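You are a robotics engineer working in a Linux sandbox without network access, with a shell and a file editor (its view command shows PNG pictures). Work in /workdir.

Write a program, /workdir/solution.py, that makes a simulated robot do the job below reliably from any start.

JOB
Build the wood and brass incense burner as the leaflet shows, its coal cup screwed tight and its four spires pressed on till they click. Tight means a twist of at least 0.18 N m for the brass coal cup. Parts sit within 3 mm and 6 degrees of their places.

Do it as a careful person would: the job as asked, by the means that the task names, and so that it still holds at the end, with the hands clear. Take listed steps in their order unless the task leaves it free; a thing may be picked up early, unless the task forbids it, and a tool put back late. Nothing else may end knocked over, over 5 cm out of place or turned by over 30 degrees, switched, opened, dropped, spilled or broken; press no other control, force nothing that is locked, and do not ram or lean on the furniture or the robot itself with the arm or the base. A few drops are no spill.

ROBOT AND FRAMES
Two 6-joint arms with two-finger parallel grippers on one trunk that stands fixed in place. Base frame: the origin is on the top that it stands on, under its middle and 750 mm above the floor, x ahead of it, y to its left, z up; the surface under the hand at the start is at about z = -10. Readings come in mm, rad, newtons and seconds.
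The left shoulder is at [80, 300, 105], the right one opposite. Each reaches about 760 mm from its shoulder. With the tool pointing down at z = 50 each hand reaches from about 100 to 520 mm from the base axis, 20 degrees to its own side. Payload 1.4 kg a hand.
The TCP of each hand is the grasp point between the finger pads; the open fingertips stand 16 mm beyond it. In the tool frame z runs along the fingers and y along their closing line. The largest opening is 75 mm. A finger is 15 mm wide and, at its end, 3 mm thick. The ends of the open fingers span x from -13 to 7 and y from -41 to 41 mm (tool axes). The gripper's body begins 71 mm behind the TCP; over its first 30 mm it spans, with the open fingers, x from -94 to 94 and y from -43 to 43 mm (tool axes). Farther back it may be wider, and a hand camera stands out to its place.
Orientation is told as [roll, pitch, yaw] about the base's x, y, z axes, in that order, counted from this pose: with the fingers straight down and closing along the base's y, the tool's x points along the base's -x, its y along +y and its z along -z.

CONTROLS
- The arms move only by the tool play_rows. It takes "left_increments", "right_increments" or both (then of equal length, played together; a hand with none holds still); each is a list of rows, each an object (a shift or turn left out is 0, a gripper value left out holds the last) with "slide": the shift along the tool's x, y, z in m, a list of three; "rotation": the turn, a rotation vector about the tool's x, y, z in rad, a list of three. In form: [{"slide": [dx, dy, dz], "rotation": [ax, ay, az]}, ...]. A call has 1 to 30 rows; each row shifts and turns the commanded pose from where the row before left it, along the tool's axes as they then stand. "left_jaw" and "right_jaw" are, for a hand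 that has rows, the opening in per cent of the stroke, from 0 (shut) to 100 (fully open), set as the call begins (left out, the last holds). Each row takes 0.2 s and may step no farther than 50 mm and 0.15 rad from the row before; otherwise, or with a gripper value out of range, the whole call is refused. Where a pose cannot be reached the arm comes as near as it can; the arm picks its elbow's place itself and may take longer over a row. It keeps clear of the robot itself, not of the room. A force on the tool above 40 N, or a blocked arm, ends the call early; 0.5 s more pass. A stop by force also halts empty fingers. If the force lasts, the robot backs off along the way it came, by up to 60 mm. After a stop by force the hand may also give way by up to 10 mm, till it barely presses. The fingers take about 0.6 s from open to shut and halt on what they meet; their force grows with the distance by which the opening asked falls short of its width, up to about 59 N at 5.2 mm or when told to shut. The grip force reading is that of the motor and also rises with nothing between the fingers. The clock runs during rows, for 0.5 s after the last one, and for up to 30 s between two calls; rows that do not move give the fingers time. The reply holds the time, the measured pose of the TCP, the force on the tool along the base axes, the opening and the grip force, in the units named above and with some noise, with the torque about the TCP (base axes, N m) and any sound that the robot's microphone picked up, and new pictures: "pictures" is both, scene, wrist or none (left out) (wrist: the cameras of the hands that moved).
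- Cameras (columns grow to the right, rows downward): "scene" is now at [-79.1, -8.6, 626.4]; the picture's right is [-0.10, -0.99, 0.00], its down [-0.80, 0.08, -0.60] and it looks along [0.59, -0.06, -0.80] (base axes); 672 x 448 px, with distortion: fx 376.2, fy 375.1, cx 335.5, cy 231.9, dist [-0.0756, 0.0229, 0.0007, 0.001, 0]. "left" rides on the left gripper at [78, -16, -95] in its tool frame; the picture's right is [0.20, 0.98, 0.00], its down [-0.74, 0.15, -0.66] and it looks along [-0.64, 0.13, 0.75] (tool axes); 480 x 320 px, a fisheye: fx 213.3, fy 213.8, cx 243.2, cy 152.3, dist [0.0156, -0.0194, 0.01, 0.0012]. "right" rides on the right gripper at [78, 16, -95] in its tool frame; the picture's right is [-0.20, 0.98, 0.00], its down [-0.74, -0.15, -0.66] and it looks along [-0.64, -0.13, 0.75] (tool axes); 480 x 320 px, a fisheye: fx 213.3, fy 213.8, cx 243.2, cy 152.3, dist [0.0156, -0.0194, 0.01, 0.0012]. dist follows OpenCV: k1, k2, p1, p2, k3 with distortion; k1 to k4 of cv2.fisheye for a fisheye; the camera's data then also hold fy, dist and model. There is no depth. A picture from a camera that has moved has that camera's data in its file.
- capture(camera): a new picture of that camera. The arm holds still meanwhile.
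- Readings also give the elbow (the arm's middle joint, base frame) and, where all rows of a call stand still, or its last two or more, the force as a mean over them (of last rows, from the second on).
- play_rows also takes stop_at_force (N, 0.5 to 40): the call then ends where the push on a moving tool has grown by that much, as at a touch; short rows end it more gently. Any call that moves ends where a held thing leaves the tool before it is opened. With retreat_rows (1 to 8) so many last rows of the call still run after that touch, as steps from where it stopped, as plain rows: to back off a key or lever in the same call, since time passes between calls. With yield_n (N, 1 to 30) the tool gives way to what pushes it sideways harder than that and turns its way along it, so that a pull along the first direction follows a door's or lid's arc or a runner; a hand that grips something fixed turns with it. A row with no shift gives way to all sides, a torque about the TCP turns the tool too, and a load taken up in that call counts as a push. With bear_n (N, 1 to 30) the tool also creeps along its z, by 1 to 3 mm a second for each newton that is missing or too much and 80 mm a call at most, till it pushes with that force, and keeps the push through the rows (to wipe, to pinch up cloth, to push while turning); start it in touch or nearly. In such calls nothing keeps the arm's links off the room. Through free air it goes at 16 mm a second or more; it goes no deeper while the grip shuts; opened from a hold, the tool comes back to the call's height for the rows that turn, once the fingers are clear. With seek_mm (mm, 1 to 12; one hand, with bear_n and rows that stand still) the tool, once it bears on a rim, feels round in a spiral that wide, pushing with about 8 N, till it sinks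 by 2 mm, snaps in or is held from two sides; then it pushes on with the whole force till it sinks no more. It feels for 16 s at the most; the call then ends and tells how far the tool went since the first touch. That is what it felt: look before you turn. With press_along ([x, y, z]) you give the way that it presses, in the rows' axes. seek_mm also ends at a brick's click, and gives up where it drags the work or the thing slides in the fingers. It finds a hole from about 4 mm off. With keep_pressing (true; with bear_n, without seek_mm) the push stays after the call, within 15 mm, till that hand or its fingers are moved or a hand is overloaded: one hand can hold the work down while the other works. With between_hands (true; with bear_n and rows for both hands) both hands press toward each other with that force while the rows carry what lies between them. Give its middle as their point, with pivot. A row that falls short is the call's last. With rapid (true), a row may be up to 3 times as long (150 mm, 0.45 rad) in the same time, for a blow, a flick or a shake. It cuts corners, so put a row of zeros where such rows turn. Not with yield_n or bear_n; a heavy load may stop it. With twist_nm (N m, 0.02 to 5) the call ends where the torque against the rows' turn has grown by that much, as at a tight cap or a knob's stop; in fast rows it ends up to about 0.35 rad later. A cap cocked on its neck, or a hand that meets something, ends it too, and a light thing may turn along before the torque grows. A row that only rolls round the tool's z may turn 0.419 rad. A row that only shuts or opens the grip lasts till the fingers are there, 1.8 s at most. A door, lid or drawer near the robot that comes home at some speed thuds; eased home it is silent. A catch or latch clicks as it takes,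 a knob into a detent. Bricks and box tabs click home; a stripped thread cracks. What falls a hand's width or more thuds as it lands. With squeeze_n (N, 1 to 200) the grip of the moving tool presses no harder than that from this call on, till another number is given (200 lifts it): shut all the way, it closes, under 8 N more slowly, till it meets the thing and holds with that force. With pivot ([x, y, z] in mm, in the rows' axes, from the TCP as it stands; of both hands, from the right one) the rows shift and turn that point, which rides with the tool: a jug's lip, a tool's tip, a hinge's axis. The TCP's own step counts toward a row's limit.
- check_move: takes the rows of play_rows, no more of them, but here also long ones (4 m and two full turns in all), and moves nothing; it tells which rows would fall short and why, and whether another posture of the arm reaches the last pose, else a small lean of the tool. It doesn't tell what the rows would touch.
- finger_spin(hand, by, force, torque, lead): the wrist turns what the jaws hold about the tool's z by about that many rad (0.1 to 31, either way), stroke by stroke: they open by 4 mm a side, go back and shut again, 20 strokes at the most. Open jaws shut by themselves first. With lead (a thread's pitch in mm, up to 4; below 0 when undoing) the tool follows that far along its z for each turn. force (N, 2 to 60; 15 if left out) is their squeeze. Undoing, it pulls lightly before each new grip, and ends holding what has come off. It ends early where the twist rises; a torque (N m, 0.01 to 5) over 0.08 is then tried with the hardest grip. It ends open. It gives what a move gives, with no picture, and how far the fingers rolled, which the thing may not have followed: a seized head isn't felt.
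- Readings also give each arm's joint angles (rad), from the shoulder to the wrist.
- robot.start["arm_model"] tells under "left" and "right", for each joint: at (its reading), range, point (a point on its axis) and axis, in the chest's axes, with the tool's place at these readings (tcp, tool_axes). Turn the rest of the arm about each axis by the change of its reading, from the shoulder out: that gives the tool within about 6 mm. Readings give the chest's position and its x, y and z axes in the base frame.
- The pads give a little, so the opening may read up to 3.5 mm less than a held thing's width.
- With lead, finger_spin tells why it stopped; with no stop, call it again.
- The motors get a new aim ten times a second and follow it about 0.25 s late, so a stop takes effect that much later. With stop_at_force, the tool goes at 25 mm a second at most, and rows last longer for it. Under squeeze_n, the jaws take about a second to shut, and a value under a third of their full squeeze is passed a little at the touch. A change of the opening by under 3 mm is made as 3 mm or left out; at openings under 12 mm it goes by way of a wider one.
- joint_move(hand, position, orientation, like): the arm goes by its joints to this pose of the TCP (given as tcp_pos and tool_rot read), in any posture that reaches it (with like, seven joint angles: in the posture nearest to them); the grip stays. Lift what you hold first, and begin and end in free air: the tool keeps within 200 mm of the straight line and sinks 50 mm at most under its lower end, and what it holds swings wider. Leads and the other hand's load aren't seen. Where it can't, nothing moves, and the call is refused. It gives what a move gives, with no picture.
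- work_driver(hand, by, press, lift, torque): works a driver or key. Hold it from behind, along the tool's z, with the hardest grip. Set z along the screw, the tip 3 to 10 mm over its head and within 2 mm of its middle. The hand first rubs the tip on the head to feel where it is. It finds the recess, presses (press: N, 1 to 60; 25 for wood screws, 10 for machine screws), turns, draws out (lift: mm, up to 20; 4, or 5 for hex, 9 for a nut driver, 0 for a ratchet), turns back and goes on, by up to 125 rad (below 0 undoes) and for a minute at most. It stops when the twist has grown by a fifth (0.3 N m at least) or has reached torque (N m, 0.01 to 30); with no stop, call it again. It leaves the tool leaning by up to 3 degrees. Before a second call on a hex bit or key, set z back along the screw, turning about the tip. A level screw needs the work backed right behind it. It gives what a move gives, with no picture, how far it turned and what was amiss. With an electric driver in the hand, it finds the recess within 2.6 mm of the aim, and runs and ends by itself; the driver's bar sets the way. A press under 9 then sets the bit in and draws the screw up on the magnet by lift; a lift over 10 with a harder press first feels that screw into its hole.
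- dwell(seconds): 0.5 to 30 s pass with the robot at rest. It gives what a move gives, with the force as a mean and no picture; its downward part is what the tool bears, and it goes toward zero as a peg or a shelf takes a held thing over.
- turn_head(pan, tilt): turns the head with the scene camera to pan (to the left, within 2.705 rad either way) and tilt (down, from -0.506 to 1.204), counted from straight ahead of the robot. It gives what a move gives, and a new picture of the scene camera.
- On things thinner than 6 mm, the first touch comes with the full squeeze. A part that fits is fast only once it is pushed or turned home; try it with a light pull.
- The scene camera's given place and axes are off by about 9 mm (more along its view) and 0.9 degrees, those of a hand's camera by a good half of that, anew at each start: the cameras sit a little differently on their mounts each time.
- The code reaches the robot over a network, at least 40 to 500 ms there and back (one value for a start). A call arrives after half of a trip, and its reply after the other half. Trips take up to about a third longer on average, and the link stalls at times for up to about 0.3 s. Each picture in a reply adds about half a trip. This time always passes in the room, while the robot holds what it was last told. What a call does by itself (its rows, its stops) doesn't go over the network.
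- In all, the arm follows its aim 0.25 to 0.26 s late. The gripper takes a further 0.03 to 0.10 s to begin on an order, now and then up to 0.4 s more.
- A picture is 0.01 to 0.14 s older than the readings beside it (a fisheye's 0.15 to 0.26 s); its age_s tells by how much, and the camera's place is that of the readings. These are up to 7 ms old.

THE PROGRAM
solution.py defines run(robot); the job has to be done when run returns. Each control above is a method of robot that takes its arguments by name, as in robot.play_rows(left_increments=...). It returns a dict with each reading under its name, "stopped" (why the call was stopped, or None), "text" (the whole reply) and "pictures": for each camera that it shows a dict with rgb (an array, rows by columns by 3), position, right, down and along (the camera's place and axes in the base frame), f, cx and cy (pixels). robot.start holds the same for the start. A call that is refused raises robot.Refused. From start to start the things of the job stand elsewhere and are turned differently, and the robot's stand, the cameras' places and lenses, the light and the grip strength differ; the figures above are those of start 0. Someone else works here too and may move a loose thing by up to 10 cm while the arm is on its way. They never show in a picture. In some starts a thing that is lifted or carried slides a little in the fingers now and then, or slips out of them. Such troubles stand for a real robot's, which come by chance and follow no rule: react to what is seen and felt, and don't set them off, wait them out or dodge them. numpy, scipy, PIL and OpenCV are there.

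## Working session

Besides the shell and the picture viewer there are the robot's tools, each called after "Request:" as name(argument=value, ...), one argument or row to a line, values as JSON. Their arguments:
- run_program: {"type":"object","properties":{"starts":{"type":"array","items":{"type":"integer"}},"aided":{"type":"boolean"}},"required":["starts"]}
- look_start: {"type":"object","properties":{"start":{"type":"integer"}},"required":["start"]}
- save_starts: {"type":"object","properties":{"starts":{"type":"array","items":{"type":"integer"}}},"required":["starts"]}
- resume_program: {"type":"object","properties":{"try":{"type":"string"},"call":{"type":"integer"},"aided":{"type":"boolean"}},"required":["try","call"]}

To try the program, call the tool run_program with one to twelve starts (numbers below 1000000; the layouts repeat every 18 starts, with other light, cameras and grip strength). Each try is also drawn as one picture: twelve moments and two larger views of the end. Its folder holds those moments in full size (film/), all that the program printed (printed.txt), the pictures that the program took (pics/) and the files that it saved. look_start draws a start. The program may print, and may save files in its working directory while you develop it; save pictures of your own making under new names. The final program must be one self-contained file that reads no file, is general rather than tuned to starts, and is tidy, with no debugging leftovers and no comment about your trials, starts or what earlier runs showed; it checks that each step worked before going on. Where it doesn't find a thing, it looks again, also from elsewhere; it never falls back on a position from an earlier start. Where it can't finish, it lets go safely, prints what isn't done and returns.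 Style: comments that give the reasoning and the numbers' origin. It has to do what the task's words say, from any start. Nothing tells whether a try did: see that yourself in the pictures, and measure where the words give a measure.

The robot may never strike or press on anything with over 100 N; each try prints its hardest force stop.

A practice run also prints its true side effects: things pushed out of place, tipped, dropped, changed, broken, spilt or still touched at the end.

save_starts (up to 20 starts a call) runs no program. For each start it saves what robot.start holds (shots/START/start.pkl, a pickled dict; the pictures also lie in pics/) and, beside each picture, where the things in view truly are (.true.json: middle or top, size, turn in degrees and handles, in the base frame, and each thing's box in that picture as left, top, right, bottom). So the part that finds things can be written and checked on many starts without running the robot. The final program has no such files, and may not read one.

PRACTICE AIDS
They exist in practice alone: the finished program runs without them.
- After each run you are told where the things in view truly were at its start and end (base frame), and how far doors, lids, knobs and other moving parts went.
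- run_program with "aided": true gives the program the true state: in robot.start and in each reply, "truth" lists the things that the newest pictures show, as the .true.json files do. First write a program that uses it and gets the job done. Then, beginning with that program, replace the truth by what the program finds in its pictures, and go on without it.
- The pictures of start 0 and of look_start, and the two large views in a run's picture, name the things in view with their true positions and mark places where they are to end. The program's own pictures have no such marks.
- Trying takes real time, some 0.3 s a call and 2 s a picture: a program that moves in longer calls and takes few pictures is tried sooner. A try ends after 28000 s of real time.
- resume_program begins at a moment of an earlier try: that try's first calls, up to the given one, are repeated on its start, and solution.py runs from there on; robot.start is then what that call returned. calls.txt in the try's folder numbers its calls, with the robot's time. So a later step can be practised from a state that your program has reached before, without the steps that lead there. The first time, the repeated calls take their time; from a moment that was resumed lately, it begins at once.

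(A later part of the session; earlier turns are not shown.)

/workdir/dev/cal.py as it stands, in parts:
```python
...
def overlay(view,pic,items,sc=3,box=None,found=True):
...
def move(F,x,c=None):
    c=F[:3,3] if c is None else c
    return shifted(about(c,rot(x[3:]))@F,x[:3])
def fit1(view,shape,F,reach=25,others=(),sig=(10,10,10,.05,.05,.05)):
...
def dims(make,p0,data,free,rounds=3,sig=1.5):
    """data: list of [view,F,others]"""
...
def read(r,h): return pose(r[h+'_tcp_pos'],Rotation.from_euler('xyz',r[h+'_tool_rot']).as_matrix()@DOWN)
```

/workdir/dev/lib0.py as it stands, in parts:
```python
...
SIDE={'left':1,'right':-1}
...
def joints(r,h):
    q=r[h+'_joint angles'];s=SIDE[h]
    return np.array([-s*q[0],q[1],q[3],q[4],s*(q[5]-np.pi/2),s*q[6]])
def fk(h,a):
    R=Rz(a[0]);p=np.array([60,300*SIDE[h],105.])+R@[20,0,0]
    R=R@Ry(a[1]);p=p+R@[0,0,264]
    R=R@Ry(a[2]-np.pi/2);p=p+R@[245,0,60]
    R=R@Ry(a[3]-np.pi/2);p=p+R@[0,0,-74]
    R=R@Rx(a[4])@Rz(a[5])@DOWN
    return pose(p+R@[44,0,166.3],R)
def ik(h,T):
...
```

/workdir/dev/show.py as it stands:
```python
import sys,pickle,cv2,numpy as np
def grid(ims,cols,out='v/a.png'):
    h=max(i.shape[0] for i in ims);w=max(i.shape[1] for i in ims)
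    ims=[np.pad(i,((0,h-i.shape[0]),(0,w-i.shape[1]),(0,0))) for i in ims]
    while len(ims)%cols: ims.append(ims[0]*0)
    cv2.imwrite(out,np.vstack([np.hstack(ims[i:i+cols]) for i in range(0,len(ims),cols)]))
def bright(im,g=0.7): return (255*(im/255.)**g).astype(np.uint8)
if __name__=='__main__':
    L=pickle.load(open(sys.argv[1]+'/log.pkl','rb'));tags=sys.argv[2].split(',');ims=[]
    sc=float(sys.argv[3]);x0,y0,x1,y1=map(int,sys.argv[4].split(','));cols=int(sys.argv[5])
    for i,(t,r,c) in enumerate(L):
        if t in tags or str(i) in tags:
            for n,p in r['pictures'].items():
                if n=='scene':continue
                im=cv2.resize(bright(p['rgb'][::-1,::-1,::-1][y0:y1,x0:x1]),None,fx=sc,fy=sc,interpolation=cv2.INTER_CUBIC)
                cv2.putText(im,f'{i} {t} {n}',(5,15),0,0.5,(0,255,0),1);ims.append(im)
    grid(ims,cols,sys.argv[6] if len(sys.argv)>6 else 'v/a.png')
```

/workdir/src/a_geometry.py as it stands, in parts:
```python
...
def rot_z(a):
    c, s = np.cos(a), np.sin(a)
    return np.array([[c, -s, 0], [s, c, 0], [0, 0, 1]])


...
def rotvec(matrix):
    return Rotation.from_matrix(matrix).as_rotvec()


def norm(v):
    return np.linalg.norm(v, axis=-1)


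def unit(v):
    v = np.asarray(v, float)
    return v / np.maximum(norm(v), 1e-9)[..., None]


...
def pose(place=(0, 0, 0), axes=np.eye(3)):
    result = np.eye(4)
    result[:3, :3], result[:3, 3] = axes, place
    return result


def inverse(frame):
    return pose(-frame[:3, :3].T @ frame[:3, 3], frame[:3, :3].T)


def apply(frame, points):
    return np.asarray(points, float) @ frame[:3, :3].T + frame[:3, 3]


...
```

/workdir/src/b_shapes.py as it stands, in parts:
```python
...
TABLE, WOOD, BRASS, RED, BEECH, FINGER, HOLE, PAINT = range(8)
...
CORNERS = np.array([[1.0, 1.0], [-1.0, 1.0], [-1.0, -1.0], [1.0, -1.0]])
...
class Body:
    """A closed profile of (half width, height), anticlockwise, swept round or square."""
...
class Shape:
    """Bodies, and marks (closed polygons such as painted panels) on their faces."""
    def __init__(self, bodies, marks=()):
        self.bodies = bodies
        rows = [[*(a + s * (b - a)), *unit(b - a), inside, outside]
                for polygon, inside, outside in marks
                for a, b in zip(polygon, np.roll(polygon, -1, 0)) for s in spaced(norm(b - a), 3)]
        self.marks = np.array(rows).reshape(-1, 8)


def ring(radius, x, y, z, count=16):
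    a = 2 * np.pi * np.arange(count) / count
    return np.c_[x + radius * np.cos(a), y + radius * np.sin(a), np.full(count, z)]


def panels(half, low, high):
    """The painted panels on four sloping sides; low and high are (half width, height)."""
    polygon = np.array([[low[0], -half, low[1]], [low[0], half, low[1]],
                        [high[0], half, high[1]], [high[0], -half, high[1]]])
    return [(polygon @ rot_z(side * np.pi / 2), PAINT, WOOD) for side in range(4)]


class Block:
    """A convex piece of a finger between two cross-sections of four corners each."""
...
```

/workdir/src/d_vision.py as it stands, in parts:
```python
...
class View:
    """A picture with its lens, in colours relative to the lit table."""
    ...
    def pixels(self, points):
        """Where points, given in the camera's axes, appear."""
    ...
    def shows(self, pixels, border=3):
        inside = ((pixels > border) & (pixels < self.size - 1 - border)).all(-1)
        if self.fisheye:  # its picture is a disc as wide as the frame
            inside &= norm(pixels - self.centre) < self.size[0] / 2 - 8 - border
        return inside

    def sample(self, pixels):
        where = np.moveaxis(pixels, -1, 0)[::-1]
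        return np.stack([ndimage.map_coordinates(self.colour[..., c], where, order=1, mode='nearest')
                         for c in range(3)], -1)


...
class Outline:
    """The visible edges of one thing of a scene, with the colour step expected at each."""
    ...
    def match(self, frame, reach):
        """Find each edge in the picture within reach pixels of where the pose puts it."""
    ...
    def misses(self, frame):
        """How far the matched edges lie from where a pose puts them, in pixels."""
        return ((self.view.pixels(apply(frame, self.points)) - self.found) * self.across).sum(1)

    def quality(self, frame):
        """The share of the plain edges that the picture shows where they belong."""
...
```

```bash
cd /workdir; grep -E "^(A|still|step|touch)" runs/005_start4/printed.txt | cut -c1-130 | head -37; cat > dev/cal_fing2.py <<'E'
exec(open('dev/cal.py').read())
from scipy.optimize import least_squares
def secs(p,w):
    g=type('p',(),p)
    S=[(g.z0,g.b0,g.f,g.t0,0),(g.z1,g.b1,g.f,g.t1,g.i1),(g.z2,g.b2,g.f,g.t2,g.i2),(g.z3,g.b3,g.f3,g.t3,g.i3)]
    return [[np.array([[b,s*(w/2+i+g.o),z],[f,s*(w/2+i+g.o),z],[f,s*(w/2+t+g.o),z],[b,s*(w/2+t+g.o),z]]) for z,b,f,t,i in S] for s in (1,-1)]
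def make(p,w=75): return Shape([Block(sec[i],sec[i+1],i==0) for sec in secs(p,w) for i in range(3)])
p=dict(z0=16,b0=-7,f=4,t0=1.,z1=12.5,b1=-13,t1=2.2,z2=-10,b2=-30,t2=6.2,z3=-42,b3=-55,t3=20,i1=0.2,i2=1,i3=2.5,o=0,f3=4)
p0=dict(p)
free=[k for k in p if k not in('f','z0','z3')]
sets=[]
for run in (4,22,40):
    L=pickle.load(open(f'runs/005_start{run}/log.pkl','rb'))
    for h in ('left','right'):
        D=[(View(r['pictures'][h]),r[h+'_grip_width'],r) for t,r,c in L if t=='fing' and h in r['pictures']]
        F=inverse(D[0][0].given)@read(D[0][2],h)
        G,o=fit1(D[0][0],make(p),F,sig=(5,5,5,.05,.05,.05))
        G=pose(G[:3,3],F[:3,:3]);G,o=fit1(D[0][0],make(p),G,0,sig=(5,5,5,.006,.006,.006))
        sets.append([D,F,G])
for rd in range(5):
    obs=[]
    for D,F,G in sets:
        ob=[]
        for v,w,r in D:
            o=Outline(v,[(make(p,w),G)],0);o.match(G,3 if rd<2 else 2)
            V=np.array(secs(p,w)).reshape(-1,3)
            ln=[(s*16+l*4+k,s*16+l*4+4+k) for s in (0,1) for l in range(3) for k in range(4)]+[(s*16+k,s*16+(k+1)%4) for s in (0,1) for k in range(4)]
            ln=np.array(ln);A=V[ln[:,0]];Bv=V[ln[:,1]]-A
            t=np.clip(((o.points[:,None]-A)*Bv).sum(2)/norm(Bv)**2,0,1);d=norm(A+t[...,None]*Bv-o.points[:,None]);j=d.argmin(1)
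            ob.append((o,w,ln[j],t[np.arange(len(j)),j]))
        obs.append(ob)
    def res(x):
        q={**p,**dict(zip(free,x))};out=[(x[:len(free)]-[p0[k] for k in free])/5]
        for n,((D,F,G),ob) in enumerate(zip(sets,obs)):
            H=move(G,x[len(free)+6*n:][:6]);out.append(rotvec(H[:3,:3]@F[:3,:3].T)/0.005*0.5)
            for o,w,ln,t in ob:
                V=np.array(secs(q,w)).reshape(-1,3);o.points=V[ln[:,0]]+t[:,None]*(V[ln[:,1]]-V[ln[:,0]])
                out.append(o.misses(H)*np.sqrt(o.weight)*o.plain)
        return np.concatenate(out)
    s=least_squares(res,np.r_[[p[k] for k in free],np.zeros(6*len(sets))],loss='cauchy',f_scale=0.4,x_scale='jac',max_nfev=12)
    p.update(zip(free,s.x))
    for n,S in enumerate(sets): S[2]=move(S[2],s.x[len(free)+6*n:][:6])
print({k:round(float(v),2) for k,v in p.items()},np.std(s.fun))
for D,F,G in sets:
    print(inverse(G)[:3,3],rotvec(F[:3,:3].T@G[:3,:3])/DEG,[ (inverse(fit1(v,make(p,w),G,0,sig=(5,5,5,1e-5,1e-5,1e-5))[0])[:3,3]-inverse(G)[:3,3]).round(1).tolist() for v,w,r in D[:3]])
grid([overlay(v,list(r['pictures'].values())[0],[(Outline(v,[(make(p,w),G)],0),G)],2.2) for D,F,G in sets[:2] for v,w,r in D[:4:3]],2)
E
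time python3 dev/cal_fing2.py
```

```text
A left t 274.3 cmd [200. 170.  52.] err [0.5 0.2 0.3] [-0.2  0.  -0.2] F [0.2, 0.4, 0.0] 0.0 None
still left t 275.1 cmd [200. 170.  52.] err [0.5 0.2 0.3] [-0.2  0.  -0.2] F [1.1, 0.5, 0.1] 0.0 None
still left t 275.9 cmd [200. 170.  52.] err [0.5 0.2 0.3] [-0.2  0.  -0.2] F [0.5, 0.6, 0.7] 0.0 None
still left t 276.7 cmd [200. 170.  52.] err [0.5 0.2 0.3] [-0.2  0.  -0.2] F [0.2, -0.2, 0.6] 0.0 None
step left t 277.6 cmd [200.5 170.   52. ] err [ 0.2  0.9 -0.2] [-0.1  0.2 -0. ] F [-1.0, -0.3, -0.5] 0.0 None
step left t 278.4 cmd [201. 170.  52.] err [-0.4  0.9 -0.2] [-0.1  0.2 -0. ] F [-0.2, -0.1, 0.6] 0.0 None
step left t 279.2 cmd [201.5 170.   52. ] err [-1.   0.8 -0.2] [-0.1  0.2 -0. ] F [-0.3, 0.2, 0.0] 0.0 None
step left t 280.1 cmd [202. 170.  52.] err [-1.5  0.8 -0.2] [-0.1  0.2 -0. ] F [-1.0, -0.1, -1.1] 0.0 None
step left t 280.9 cmd [202.5 170.   52. ] err [-1.7  0.8 -0.6] [-0.   0.3 -0. ] F [-0.6, -0.1, -0.6] 0.0 None
step left t 281.7 cmd [202. 170.  52.] err [-1.2  0.8 -0.6] [-0.   0.3 -0. ] F [-0.6, 1.3, 1.4] 0.0 None
step left t 282.5 cmd [201.5 170.   52. ] err [-0.8  0.7 -0.6] [-0.   0.3 -0. ] F [-0.3, 0.2, -0.3] 0.0 None
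step left t 283.3 cmd [201. 170.  52.] err [-0.8  0.7 -0.5] [ 0.   0.4 -0.1] F [0.2, 0.5, -0.4] 0.0 None
step left t 284.2 cmd [200.5 170.   52. ] err [-0.8  0.  -0.5] [ 0.   0.4 -0.1] F [-0.2, 0.4, -0.5] 0.0 None
step left t 285.0 cmd [200. 170.  52.] err [-0.2  0.  -0.5] [ 0.   0.4 -0.1] F [-0.3, -0.2, -0.3] 0.0 None
step left t 285.8 cmd [200.  170.5  52. ] err [ 0.1 -0.3 -0.1] [-0.   0.3 -0. ] F [1.1, 0.0, -0.7] 0.0 None
step left t 286.6 cmd [200. 171.  52.] err [ 0.1 -0.8 -0.1] [-0.   0.3 -0. ] F [0.0, -0.2, 0.1] 0.0 None
step left t 287.5 cmd [200.  171.5  52. ] err [ 0.3 -1.1 -0.2] [-0.   0.3 -0. ] F [0.4, -0.3, 0.3] 0.0 None
step left t 288.3 cmd [200. 172.  52.] err [ 0.6 -1.1 -0.2] [-0.   0.3 -0. ] F [0.8, 0.1, -0.2] 0.0 None
step left t 289.1 cmd [200.  172.5  52. ] err [ 1.  -1.3 -0.2] [-0.   0.3 -0. ] F [1.4, -0.9, -0.5] 0.0 None
step left t 290.0 cmd [200. 172.  52.] err [ 0.5 -0.9 -0.2] [-0.   0.2 -0.2] F [0.0, -0.7, 0.2] 0.0 None
step left t 290.8 cmd [200.  171.5  52. ] err [ 0.5 -0.4 -0.2] [-0.   0.2 -0.2] F [0.9, -0.8, 1.2] 0.0 None
step left t 291.6 cmd [200. 171.  52.] err [ 0.1 -0.2 -0.3] [-0.   0.2 -0.2] F [-0.5, -1.2, -0.5] 0.0 None
step left t 292.5 cmd [200.  170.5  52. ] err [-0.1  0.1 -0.3] [-0.   0.2 -0.2] F [-0.8, -0.3, 0.1] 0.0 None
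step left t 293.3 cmd [200. 170.  52.] err [-0.1  0.6 -0.3] [-0.   0.2 -0.2] F [-0.4, -0.3, -0.1] 0.0 None
step left t 294.1 cmd [200.  170.   52.5] err [-0.3  0.8 -0.7] [ 0.   0.3 -0.1] F [-0.3, 0.0, -0.9] 0.0 None
step left t 294.9 cmd [200. 170.  53.] err [-0.8  0.3 -1.1] [ 0.   0.3 -0.1] F [0.4, 1.2, -0.2] 0.0 None
step left t 295.7 cmd [200.  170.   53.5] err [-0.6  0.5 -1.6] [ 0.   0.3 -0.1] F [0.0, 0.5, 0.0] 0.0 None
step left t 296.6 cmd [200. 170.  54.] err [-0.3  0.6 -1.3] [ 0.1  0.4 -0.1] F [-0.9, 1.0, -0.7] 0.0 None
step left t 297.4 cmd [200.  170.   54.5] err [-1.1  0.7 -1.7] [ 0.1  0.4 -0.1] F [0.9, -0.5, -0.7] 0.0 None
step left t 298.3 cmd [200. 170.  54.] err [-0.8  0.7 -1.3] [ 0.1  0.3 -0.1] F [-0.3, -0.9, -0.5] 0.0 None
step left t 299.1 cmd [200.  170.   53.5] err [-0.8  0.7 -0.8] [ 0.1  0.3 -0.1] F [0.0, 1.2, -0.2] 0.0 None
step left t 299.9 cmd [200. 170.  53.] err [-0.6  0.5 -0.4] [ 0.1  0.3 -0. ] F [0.0, 0.3, -0.5] 0.0 None
step left t 300.8 cmd [200.  170.   52.5] err [-0.6  0.5  0.1] [ 0.1  0.3 -0. ] F [0.6, -0.2, 0.7] 0.0 None
step left t 301.6 cmd [200. 170.  52.] err [-0.8  0.4  0. ] [-0.   0.3 -0.1] F [0.9, -0.4, 0.7] 0.0 None
touch left t 304.8 cmd [200. 170.  -8.] err [-0.7  0.3 18.3] [-0.2  0.2 -0. ] F [0.6, 0.1, 0.5] 0.0 stopped in row 13 (left hand):
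still left t 306.0 cmd [200. 170.  -8.] err [-0.6  0.6 18.3] [-0.2  0.2  0.1] F [0.6, -0.9, 0.0] 0.0 None
still left t 307.2 cmd [200. 170.  -8.] err [-0.6  0.6 18.3] [-0.2  0.2  0.1] F [0.2, -0.9, 0.3] 0.0 None
{'z0': 16.0, 'b0': -7.06, 'f': 4.0, 't0': 2.56, 'z1': 3.46, 'b1': -18.64, 't1': 4.86, 'z2': -10.97, 'b2': -32.18, 't2': 7.42, 'z3': -42.0, 'b3': -60.23, 't3': 20.1, 'i1': 0.02, 'i2': 0.91, 'i3': 2.8, 'o': 0.08, 'f3': 4.36} 0.4054783451949664
[ 78.65 -14.79 -91.26] [-0.08 -0.25  0.21] [[-0.0, -0.0, 0.1], [0.1, -0.0, -0.2], [-0.4, 0.1, 0.6]]
[  77.74   20.43 -101.34] [ 0.24 -0.38  0.54] [[0.0, -0.0, -0.0], [0.2, 0.0, -0.2], [-0.2, -0.0, 0.2]]
[ 68.65 -12.99 -94.82] [ 0.5  -0.1  -0.13] [[-0.0, -0.0, 0.0], [-0.1, 0.0, 0.1], [-0.0, 0.0, 0.1]]
[ 78.93  15.82 -91.97] [-0.07 -0.68  0.02] [[-0.0, -0.0, 0.0], [-0.1, 0.0, 0.0], [-0.0, 0.0, -0.1]]
[  85.51  -16.36 -100.34] [ 0.49 -0.07  0.04] [[0.0, -0.0, 0.1], [0.0, -0.0, -0.0], [-0.8, 0.2, 1.1]]
[ 72.46  14.49 -90.58] [-0.21  0.19  0.7 ] [[-0.0, -0.0, 0.1], [0.1, 0.0, -0.1], [-0.3, -0.0, 0.4]]
real	0m9.318s
user	0m12.433s
sys	0m0.204s
```

View /workdir/v/a.png

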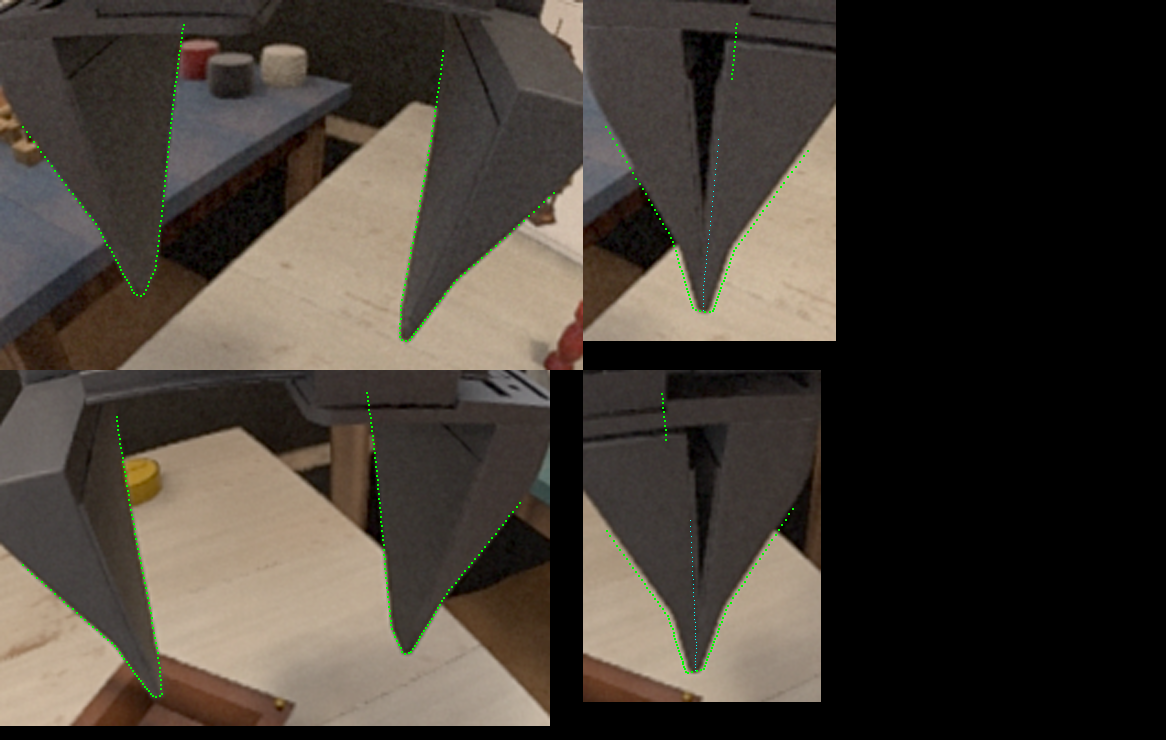

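```bash
cd /workdir; sed -i "s/if t=='fing' and h in r\['pictures'\]\]/if t=='fing' and h in r['pictures'] and r[h+'_grip_width']>3]/" dev/cal_fing2.py; cat >> dev/cal_fing2.py <<'E'
E=[]
for s in range(18):
    r=pickle.load(open(f'shots/{s}/start.pkl','rb'))
    for h in ('left','right'):
        pic=r['pictures'][h];v=View(pic);F=inverse(v.given)@read(r,h)
        G,o=fit1(v,make(p),F,sig=(5,5,5,.05,.05,.05))
        G=pose(G[:3,3],F[:3,:3]);G,o=fit1(v,make(p),G,0,sig=(5,5,5,.001,.001,.001));E.append([*inverse(G)[:3,3],*(G[:3,3]-F[:3,3]),o.quality(G)])
E=np.array(E);print(E[::2].mean(0),E[1::2].mean(0),E[::2].std(0),E[1::2].std(0),E[:,-1])
pickle.dump((p,[S[2] for S in sets]),open('dev/fing.pkl','wb'))
E
python3 dev/cal_fing2.py
```

```text
{'z0': 16.0, 'b0': -6.92, 'f': 4.0, 't0': 2.61, 'z1': 3.9, 'b1': -17.86, 't1': 4.82, 'z2': -11.05, 'b2': -31.81, 't2': 7.49, 'z3': -42.0, 'b3': -59.78, 't3': 20.22, 'i1': -0.04, 'i2': 0.85, 'i3': 2.75, 'o': 0.16, 'f3': 4.3} 0.20053395404312424
[ 78.95 -15.09 -91.52] [-0.01 -0.21  0.3 ] [[-0.1, -0.0, 0.1], [0.2, -0.0, -0.2], [-0.2, 0.1, 0.4]]
[  78.23   20.6  -101.46] [ 0.22 -0.22  0.49] [[-0.0, -0.0, 0.0], [0.2, 0.1, -0.3], [-0.1, -0.0, 0.1]]
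[ 68.91 -13.27 -95.15] [ 0.58 -0.08 -0.05] [[-0.1, -0.0, 0.0], [-0.0, 0.0, 0.1], [0.1, -0.0, -0.1]]
[ 79.25  16.16 -92.21] [-0.13 -0.62 -0.09] [[-0.1, -0.0, 0.1], [-0.1, 0.0, 0.0], [0.1, 0.0, -0.2]]
[  85.82  -16.66 -100.66] [ 0.54 -0.04  0.13] [[-0.1, -0.0, 0.1], [0.1, -0.0, 0.0], [-0.6, 0.1, 0.9]]
[ 72.83  14.76 -90.78] [-0.27  0.29  0.61] [[-0.1, -0.0, 0.1], [0.1, 0.0, -0.1], [-0.2, -0.0, 0.3]]
[ 78.09 -15.56 -96.6    0.74  -1.29   2.54   0.84] [ 74.69  16.84 -92.29  -2.44   0.59  -3.82   0.8 ] [4.39 3.08 4.87 2.96 2.43 6.39 0.14] [3.08 2.98 5.45 2.81 4.27 5.02 0.16] [0.87 0.62 0.98 0.42 0.85 0.42 0.76 0.86 0.97 0.94 0.84 0.93 0.48 0.93 0.97 0.83 0.95 0.77 0.91 0.87 0.85 0.73 0.83 0.83 0.85 0.75 0.88 0.95 0.96 0.95 0.52 0.85 0.88
 0.87 0.74 0.83]
```

```bash
cd /workdir; cat >> src/b_shapes.py <<'E'
# A finger's cross-sections from the tip back, fitted to the hand cameras' pictures:
# z, rear x, front x, and the inner and outer y counted from the pad.
FINGER_SECTIONS = [(16, -5.6, 5.3, 0.15, 2.75), (3.9, -16.6, 5.3, 0.15, 5.0),
                   (-11, -30.5, 5.3, 1.0, 7.65), (-42, -58.5, 5.6, 2.9, 20.4),
                   (-66, -80, 6, 3, 26)]


def fingers(opening, pieces=4):
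    blocks = []
    for side in (1, -1):
        cuts = [np.array([[x, side * (opening / 2 + y), z] for x, y in
                          ((rear, inner), (front, inner), (front, outer), (rear, outer))])
                for z, rear, front, inner, outer in FINGER_SECTIONS]
        blocks += [Block(cuts[i], cuts[i + 1], i == 0) for i in range(pieces)]
    return Shape(blocks)


E
cat > dev/cal_foot.py <<'E'
exec(open('dev/cal.py').read())
def make(p):
    g=type('p',(),p)
    side=lambda z:g.s0+(g.s1-g.s0)*(z-g.bz)/(g.sz-g.bz)+g.po
    return Shape([Body(WOOD,[(0,0),(g.b,0),(g.b,g.bz),(g.s0,g.bz),(g.s1,g.sz),(g.t,g.sz),(g.t,g.tz),(0,g.tz)],True),
      Body(BRASS,[(0,g.tz),(g.rr,g.tz),(g.rr,g.rz-1.5),(g.rr-1.2,g.rz),(0,g.rz)])],
      [(ring(g.hr,*(c*g.h),g.tz),HOLE,WOOD) for c in CORNERS]+panels(g.pw,(side(g.p0),g.p0),(side(g.p1),g.p1)))
p=dict(b=62,bz=10,s0=57.5,s1=42,sz=44,t=46,tz=53.5,rr=2.9,rz=151,hr=4.6,h=31.2,pw=36,p0=17,p1=36,po=0.4)
data=[];pics=[];meta=[]
Gs=pickle.load(open('dev/fing.pkl','rb'))[1]
for n,run in enumerate((4,22,40)):
    L=pickle.load(open(f'runs/005_start{run}/log.pkl','rb'))
    F=pose([284,-118,{4:-7.7,22:-6.1,40:-0.1}[run]],rot_z(11*DEG))
    if run==4: L=L+pickle.load(open(f'runs/004_start4/log.pkl','rb'))
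    for t,r,c in L:
        if t not in('foot','hyst'):continue
        (h,pic),=r['pictures'].items();v=View(pic);M=Gs[2*n+(h=='right')]@pose([-1.3,0,0]);oth=[(fingers(75),M)]
        try: G,o=fit1(v,make(p),M@inverse(read(r,h))@F,35,oth)
        except Exception as e: print(e);continue
        q=o.quality(G)
        if q>0.55: data.append([v,G,oth]);pics.append(pic);meta.append((run,h,t,{k:v for k,v in r.items() if k!='pictures'},M,F,c))
print(len(data))
p=dims(make,p,data,[k for k in p if k not in('b',)],3)
pickle.dump([(m,d[1],Outline(d[0],[(make(p),d[1])]+d[2],0).quality(d[1])) for m,d in zip(meta,data)],open('dev/err.pkl','wb'))
ii=np.argsort([norm(d[1][:3,3]) for d in data])[[0,1,2,4,10,60]]
grid([overlay(data[i][0],pics[i],[(Outline(data[i][0],[(make(p),data[i][1])]+data[i][2],0),data[i][1])],450) for i in ii],3)
E
time python3 dev/cal_foot.py | cut -c1-300 | head -3
```

```text
16
bz=11.04±0.17 s0=57.43±0.07 s1=43.15±0.24 sz=41.96±0.42 t=46.04±0.05 tz=53.43±0.15 rr=2.73±0.01 rz=150.71±0.20 hr=4.04±0.57 h=31.78±0.48 pw=36.86±0.54 p0=18.33±0.59 p1=35.87±0.51 po=-0.66±0.33 [0.18 0.18 0.18 0.2  0.21 0.23 0.18 0.18 0.2  0.21 0.22 0.16 0.17 0.25 0.21 0.22]Traceback (most recent call last):
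  File "/workdir/dev/cal_foot.py", line 25, in <module>
    ii=np.argsort([norm(d[1][:3,3]) for d in data])[[0,1,2,4,10,60]]
       ~~~~~~~~~~~~~~~~~~~~~~~~~~~~~~~~~~~~~~~~~~~~^^^^^^^^^^^^^^^^^
IndexError: index 60 is out of bounds for axis 0 with size 16

real	0m38.569s
user	0m38.102s
sys	0m0.653s
```

View /workdir/v/a.png

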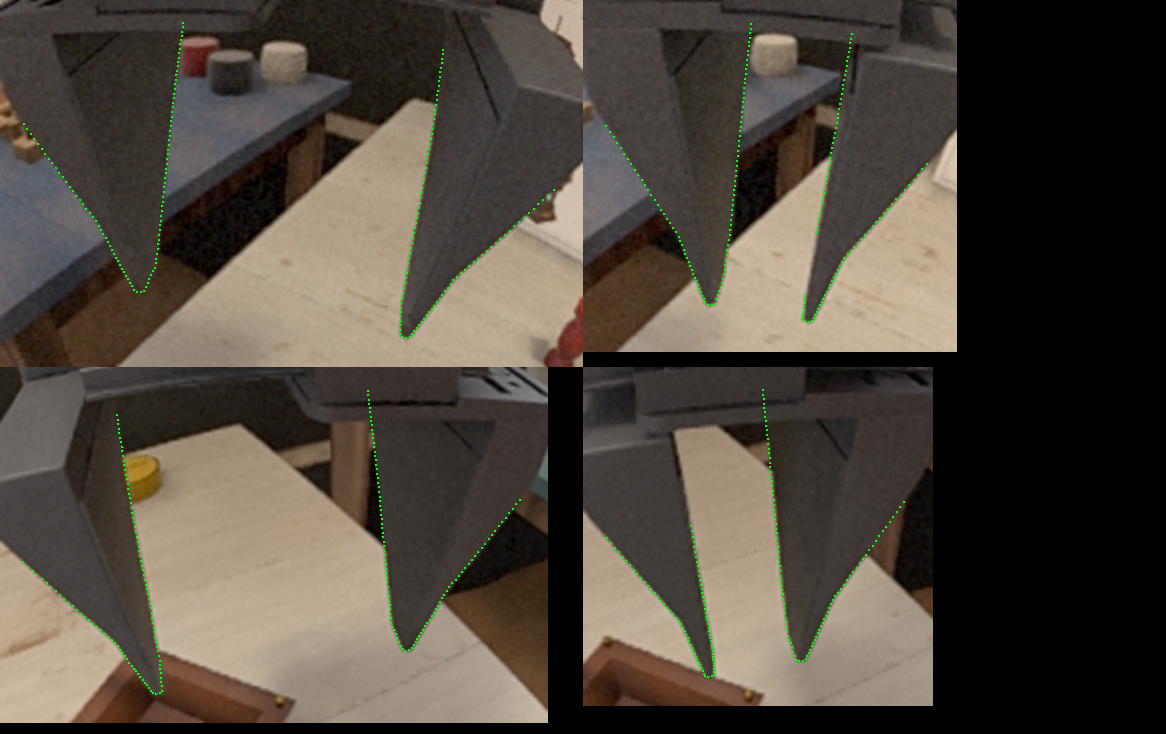

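```bash
cd /workdir; sed -i 's/if q>0.55/if q>0.3/' dev/cal_foot.py; cat >> dev/cal_foot.py <<'E'
def rect(P,nrm,mind=260):
    acc=0;wt=0
    for v,G,oth in data:
        for k in range(4):
            H=G@pose(axes=rot_z(k*np.pi/2));Q=apply(H,P);c=Q.reshape(-1,3).mean(0);cs=-(H[:3,:3]@nrm)@unit(c)
            if norm(c)>mind or cs<0.6:continue
            px=v.pixels(Q)
            if not v.shows(px).all():continue
            w=cs**2/norm(c)**4;acc=acc+w*v.sample(px);wt+=w
    return bright(np.clip(acc/wt*255,0,255)[...,::-1])
y,z=np.meshgrid(np.arange(-65,65,0.1),np.arange(55,0,-0.1))
a=rect(np.stack([p['s0']+(p['s1']-p['s0'])*(z-p['bz'])/(p['sz']-p['bz'])+.3,y,z],-1),unit([1,0,.45]))
y,x=np.meshgrid(np.arange(-65,65,0.1),np.arange(0,55,0.1))
b=rect(np.stack([x,y,x*0+p['tz']],-1),UP)
cv2.imwrite('v/b.png',np.vstack([a,b]))
E
time python3 dev/cal_foot.py | cut -c1-300 | head -2
```

```text
267
bz=10.79±0.04 s0=57.28±0.02 s1=43.33±0.06 sz=41.39±0.11 t=46.00±0.01 tz=53.32±0.04 rr=2.73±0.00 rz=150.70±0.06 hr=4.08±0.18 h=31.92±0.15 pw=38.36±0.08 p0=19.92±0.14 p1=36.22±0.15 po=-0.55±0.09 [0.18 0.18 0.2  0.2  0.2  0.2  0.21 0.2  0.21 0.22 0.2  0.18 0.16 0.2  0.2  0.19 0.19 0.19 0.16 0.18 0.18 0
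real	2m37.734s
user	2m36.046s
sys	0m1.791s
```

View /workdir/v/b.png

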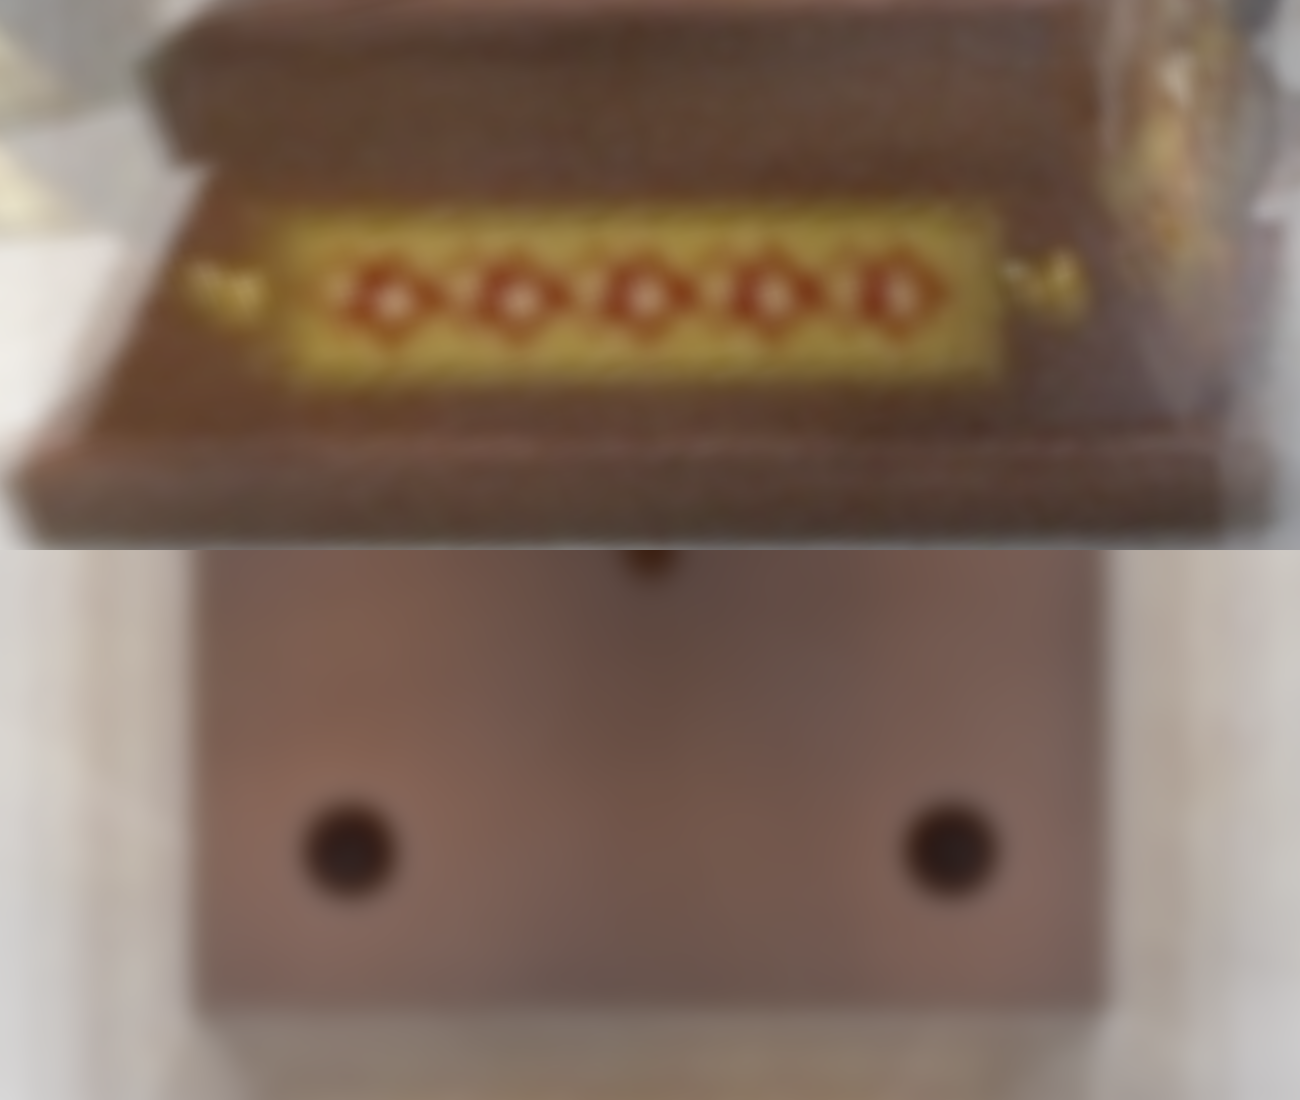

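```bash
cd /workdir; sed -i 's/\*unit(b - a), inside, outside\]/*unit(b - a), outside, inside]/' src/b_shapes.py; sed -i 's/^p=dict(b=62.*/p=dict(b=62,bz=10.5,s0=57.3,s1=43,sz=42,t=46,tz=53.3,rr=2.75,rz=150.7,hr=4.7,h=30,pw=36,p0=16.5,p1=34.5,po=0.3)/; s/,3)$/,2)/; s/for i in ii\],2)/for i in ii],3)/' dev/cal_foot.py; python3 dev/cal_foot.py | cut -c1-300 | head -2
cat > dev/err.py <<'E'
exec(open('dev/cal.py').read())
import lib0
D=pickle.load(open('dev/err.pkl','rb'))
print(np.percentile([d[2] for d in D],[0,5,25,50,90]))
for run in (4,22,40):
  for h in ('left','right'):
    E=[]
    for (rn,hh,t,r,M,F,c),G,q in D:
        if (rn,hh)!=(run,h) or q<0.7:continue
        T=F@inverse(G)@M;R=read(r,h)
        E.append([*(T[:3,3]-R[:3,3]),*(rotvec(T[:3,:3]@R[:3,:3].T)/DEG),*(rotvec(R[:3,:3].T@T[:3,:3])/DEG),*lib0.joints(r,h),t=='hyst'])
    E=np.array(E);print(run,h,len(E),E.mean(0)[:9],E.std(0)[:9])
    if run==22 and h=='right': print(E[:22])
E
python3 dev/err.py
```

```text
271
bz=10.88±0.04 s0=57.44±0.02 s1=43.70±0.05 sz=40.03±0.09 t=46.00±0.01 tz=53.35±0.04 rr=2.73±0.00 rz=150.62±0.06 hr=4.48±0.01 h=30.13±0.01 pw=34.92±0.02 p0=17.33±0.04 p1=33.63±0.04 po=0.88±0.03 [0.18 0.19 0.2  0.21 0.2  0.2  0.21 0.2  0.21 0.21 0.2  0.18 0.19 0.2  0.19 0.18 0.2  0.19 0.17 0.19 0.17 0.
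[0.54 0.69 0.75 0.78 0.82]
4 left 42 [-4.23 -5.94 -1.04  0.09 -2.25 -1.88 -0.96 -0.63  2.48] [1.48 1.09 1.34 0.3  0.25 0.18 0.75 0.82 0.25]
4 right 46 [-2.45 -4.59 -3.18 -0.15  1.35 -1.66 -0.02  0.88  1.76] [1.22 1.41 1.66 0.41 0.34 0.29 0.89 0.42 0.38]
22 left 39 [-4.41 -5.94 -0.76  0.06 -2.29 -1.97 -0.85 -0.73  2.59] [1.62 1.06 1.27 0.33 0.27 0.16 0.81 0.8  0.26]
22 right 42 [-2.44 -4.44 -2.91 -0.21  1.34 -1.58  0.3   0.85  1.64] [1.09 1.36 1.31 0.43 0.39 0.24 0.94 0.45 0.42]
[[-3.15 -4.   -1.93 -0.05  1.71 -1.71 -0.14  1.21  2.08  0.51 -0.3   1.77  1.28  0.15  0.04  0.  ]
 [-0.22 -5.15 -1.81 -0.8   0.96 -1.99  1.21  1.16  1.64  1.02  0.1   1.46  1.48 -0.26 -0.92  0.  ]
 [-3.73 -3.28 -1.55  0.35  1.79 -1.69 -0.89 -0.33  2.3   0.25 -0.19  1.66  1.46  0.37  1.51  0.  ]
 [-2.7  -4.25 -4.36 -0.53  1.58 -1.21  1.19  0.95  1.38  0.83 -0.53  2.04  1.05 -0.06 -0.9   0.  ]
 [-1.98 -4.85 -4.62 -0.49  1.58 -1.31  1.2   0.9   1.48  0.83 -0.54  2.04  1.05 -0.05 -0.9   1.  ]
 [-2.67 -4.02 -4.77 -0.59  1.46 -1.14  1.21  0.88  1.24  0.84 -0.54  2.05  1.05 -0.06 -0.91  1.  ]
 [-2.64 -4.01 -4.28 -0.51  1.59 -1.16  1.17  0.99  1.34  0.84 -0.54  2.05  1.04 -0.06 -0.91  1.  ]
 [-2.08 -4.94 -4.26 -0.45  1.64 -1.36  1.18  0.96  1.57  0.83 -0.55  2.06  1.05 -0.05 -0.9   1.  ]
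 [-2.2  -4.57 -4.57 -0.42  1.61 -1.29  1.12  0.96  1.5   0.83 -0.54  2.04  1.05 -0.05 -0.9   1.  ]
 [-2.78 -4.16 -4.47 -0.38  1.58 -1.02  0.99  1.03  1.28  0.83 -0.55  2.05  1.04 -0.05 -0.9   1.  ]
 [-1.27 -6.03 -3.83 -0.32  0.53 -1.69  0.75  1.24  1.06  1.13 -0.17  1.74  1.48 -0.64 -0.67  0.  ]
 [-1.04 -5.62 -3.09 -0.52  0.7  -1.68 -0.76  1.33  1.11  1.06  0.12  1.47  1.47 -0.5   0.37  0.  ]
 [-2.99 -5.42 -4.03 -0.07  1.59 -1.52 -1.28  0.05  1.79  0.63 -0.33  1.82  1.24  0.03  1.39  0.  ]
 [-0.6  -4.23 -2.53 -0.07  1.44 -1.77  1.2   0.53  1.87  0.66 -0.16  1.63  1.33 -0.06 -1.3   0.  ]
 [-3.84 -1.43 -1.29  0.61  1.45 -1.56 -0.42  1.08  1.89  0.31 -0.41  1.89  1.37  0.1  -0.11  0.  ]
 [-0.19 -3.48 -2.58  0.14  1.82 -1.64  1.14  0.66  2.07  0.56 -0.4   1.86  1.29  0.1  -1.33  0.  ]
 [-0.76 -4.37 -2.67 -0.27  1.39 -1.67  1.29  0.42  1.72  0.77 -0.3   1.76  1.35 -0.09 -1.4   0.  ]
 [-3.6  -4.26 -0.68 -0.04  1.75 -1.63 -0.96  0.33  2.16  0.43 -0.16  1.69  1.42  0.34  0.87  0.  ]
 [-2.09 -7.43 -2.38 -0.51  1.14 -1.96 -1.34  0.57  1.82  0.9  -0.32  1.87  1.43 -0.17  0.99  0.  ]
 [-4.42 -2.63 -1.29  0.35  1.24 -1.71 -0.26  0.9   1.93  0.45 -0.23  1.71  1.42  0.06 -0.17  0.  ]
 [-1.64 -4.57 -4.02 -0.33  1.07 -1.59  1.44  0.39  1.24  0.95 -0.38  1.81  1.39 -0.4  -1.39  0.  ]
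 [-3.61 -1.51  0.71  0.68  1.9  -1.52 -0.78  0.4   2.37  0.13 -0.27  1.83  1.4   0.57  0.32  0.  ]]
40 left 42 [-4.98 -5.47  0.74  0.04 -2.24 -2.03 -0.99 -0.79  2.58] [1.76 0.81 1.29 0.33 0.31 0.19 0.65 0.77 0.27]
40 right 43 [-2.75 -3.94 -2.8   0.1   1.59 -1.74 -0.34  0.62  2.04] [1.14 1.78 1.25 0.49 0.3  0.2  0.89 0.6  0.37]
```

```bash
cd /workdir; cat > dev/err.py <<'E'
exec(open('dev/cal.py').read())
import lib0
D=pickle.load(open('dev/err.pkl','rb'))
def jac(h,a):
    T=lib0.fk(h,a);J=[]
    for d in np.eye(6)*1e-5:
        U=lib0.fk(h,a+d);J.append(np.r_[U[:3,3]-T[:3,3],rotvec(U[:3,:3]@T[:3,:3].T)]/1e-5)
    return np.array(J).T
def skew(p): return np.cross(np.eye(3),p)
for model in ('j','jt','jtb','jtbl','jtbsl'):
 print(model)
 for h in ('left','right'):
  for run in (4,22,40):
    A=[];Y=[]
    for (rn,hh,t,r,M,F,c),G,q in D:
        if (rn,hh)!=(run,h) or q<0.7:continue
        T=F@inverse(G)@M;R=read(r,h);a=lib0.joints(r,h)
        y=np.r_[T[:3,3]-R[:3,3],rotvec(T[:3,:3]@R[:3,:3].T)]
        J=jac(h,a);cols=[J*DEG]
        if 't' in model: cols.append(np.kron(np.diag([1,DEG]),R[:3,:3])*np.array([1,1,1,.5,.5,.5]))
        if 'b' in model:
            Bm=np.eye(6);Bm[:3,3:]=np.array([np.cross(e,R[:3,3]-[60,300*lib0.SIDE[h],0]) for e in np.eye(3)]).T;cols.append(Bm[:,:5]*np.array([1,1,1,DEG*.3,DEG*.3]))
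        if 'l' in model: cols.append(J*DEG*np.tanh((lib0.ik(h,c[h])-a)/0.003)*0.3)
        if 's' in model: cols.append((J*DEG*(-J[2]/300))[:,1:4])
        S=np.eye(6);S[:3,3:]=np.array([np.cross(e,F[:3,3]+[0,0,40]-R[:3,3]) for e in np.eye(3)]).T
        W=np.diag([1/.5]*3+[1/(.15*DEG)]*3)@S
        A.append(W@np.hstack(cols));Y.append(W@y)
    A=np.vstack(A);Y=np.concatenate(Y);x=np.linalg.solve(A.T@A+np.eye(A.shape[1])*.5,A.T@Y)
    print(run,h,(Y-A@x).reshape(-1,6).std(0)*[.5,.5,.5,.15,.15,.15],x[:6],x[6:] if model in('jtbsl',) else '')
E
python3 dev/err.py
```

```text
j
4 left [1.13 0.91 1.47 0.23 0.16 0.17] [-1.41 -0.14  0.75 -1.49  1.43 -1.38] 
22 left [1.12 0.86 1.49 0.26 0.16 0.15] [-1.38 -0.18  0.69 -1.46  1.34 -1.5 ] 
40 left [1.21 0.83 1.6  0.26 0.22 0.16] [-1.41 -0.38  0.71 -1.31  1.31 -1.51] 
4 right [1.12 1.04 0.74 0.17 0.13 0.16] [-1.01 -0.06  0.46  0.89  0.59 -1.  ] 
22 right [0.77 1.03 0.79 0.18 0.12 0.16] [-0.92 -0.05  0.41  0.95  0.54 -0.99] 
40 right [0.7  1.14 0.67 0.18 0.16 0.15] [-1.14  0.05  0.34  0.94  0.72 -0.95] 
jt
4 left [0.95 0.9  1.2  0.24 0.19 0.18] [-1.17  0.06  0.89 -1.8   1.14 -1.13] 
22 left [0.84 0.89 1.18 0.29 0.22 0.16] [-1.15  0.06  0.88 -1.81  1.08 -1.19] 
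40 left [0.71 0.92 1.19 0.24 0.26 0.17] [-1.1   0.05  0.81 -1.71  1.01 -1.16] 
4 right [1.09 1.05 0.73 0.16 0.11 0.16] [-1.02  0.06  0.44  0.88  0.6  -0.89] 
22 right [0.7  1.04 0.77 0.18 0.11 0.17] [-0.95  0.07  0.34  0.95  0.56 -0.95] 
40 right [0.69 1.11 0.7  0.18 0.14 0.15] [-1.13  0.12  0.09  1.13  0.69 -0.81] 
jtb
4 left [0.78 0.51 0.47 0.1  0.12 0.14] [-0.03  0.5   0.35 -1.62  0.16 -1.75] 
22 left [0.7  0.47 0.35 0.1  0.11 0.12] [-0.02  0.27  0.59 -1.75  0.17 -1.8 ] 
40 left [0.65 0.52 0.41 0.13 0.11 0.14] [-0.09  0.34  0.36 -1.61  0.12 -1.75] 
4 right [0.45 0.52 0.3  0.1  0.08 0.11] [-0.49  0.27 -0.4   1.9   0.96 -1.41] 
22 right [0.5  0.55 0.26 0.12 0.07 0.12] [-0.47  0.05  0.33  1.35  0.95 -1.35] 
40 right [0.45 0.48 0.3  0.1  0.12 0.14] [-0.58  0.07  0.45  1.29  0.96 -1.3 ] 
jtbl
4 left [0.65 0.45 0.45 0.1  0.11 0.13] [-0.03  0.6   0.33 -1.7   0.13 -1.77] 
22 left [0.67 0.46 0.32 0.09 0.11 0.11] [-0.04  0.39  0.57 -1.74  0.2  -1.8 ] 
40 left [0.56 0.47 0.38 0.12 0.11 0.13] [-0.09  0.44  0.39 -1.74  0.11 -1.73] 
4 right [0.42 0.47 0.29 0.1  0.08 0.09] [-0.46  0.28 -0.42  1.88  0.96 -1.41] 
22 right [0.44 0.43 0.25 0.12 0.07 0.11] [-0.48  0.12  0.46  1.17  0.93 -1.34] 
40 right [0.41 0.45 0.29 0.1  0.11 0.14] [-0.56  0.12  0.44  1.28  0.95 -1.28] 
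jtbsl
4 left [0.65 0.44 0.42 0.09 0.1  0.13] [-0.05 -0.09  0.73 -1.83  0.14 -1.75] [ 0.64  0.38 -1.98  0.13  0.    0.78 -3.24 -0.93 -0.92  0.94 -3.99 -0.42 -0.08 -0.09 -0.08 -0.12 -0.16  0.37 -0.14  0.26]
22 left [0.66 0.46 0.26 0.08 0.11 0.11] [-0.07 -0.01  0.81 -1.84  0.24 -1.78] [ 0.63  0.43 -1.23  0.24 -0.18  0.84 -3.59 -1.11  0.04  0.91 -4.01 -0.34 -0.13 -0.09 -0.02 -0.39 -0.18  0.3  -0.22  0.59]
40 left [0.55 0.46 0.34 0.13 0.11 0.13] [-0.09 -0.07  0.69 -1.86  0.13 -1.72] [ 1.    0.26 -3.18  0.23 -0.51  0.88 -3.14  0.12  0.5   1.58 -3.86 -0.29 -0.06 -0.07 -0.05 -0.06 -0.15  0.28 -0.07  0.13]
4 right [0.41 0.49 0.25 0.09 0.08 0.09] [-0.51  0.05 -0.1   1.59  0.97 -1.37] [ 0.53  0.24 -1.93 -0.07 -0.15  0.5   6.2  -2.17 -4.66 -0.8  -2.46 -0.29 -0.13 -0.06 -0.04  0.02 -0.01  0.23 -0.04  0.38]
22 right [0.43 0.46 0.26 0.11 0.07 0.11] [-0.54  0.18  0.67  0.97  0.94 -1.29] [ 0.71  0.39 -2.14  0.02 -0.01  0.43  5.88 -2.1  -1.79 -0.59 -2.46 -0.4   0.03  0.01 -0.08 -0.04 -0.1  -0.05 -0.08  0.38]
40 right [0.43 0.45 0.25 0.1  0.1  0.14] [-0.57 -0.1   0.49  1.2   0.95 -1.26] [ 0.68  0.2  -2.14 -0.07  0.05  0.64  6.78 -1.26 -2.82 -0.47 -2.6  -0.29 -0.06 -0.04 -0.06 -0.11 -0.11  0.21  0.1   0.04]
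```

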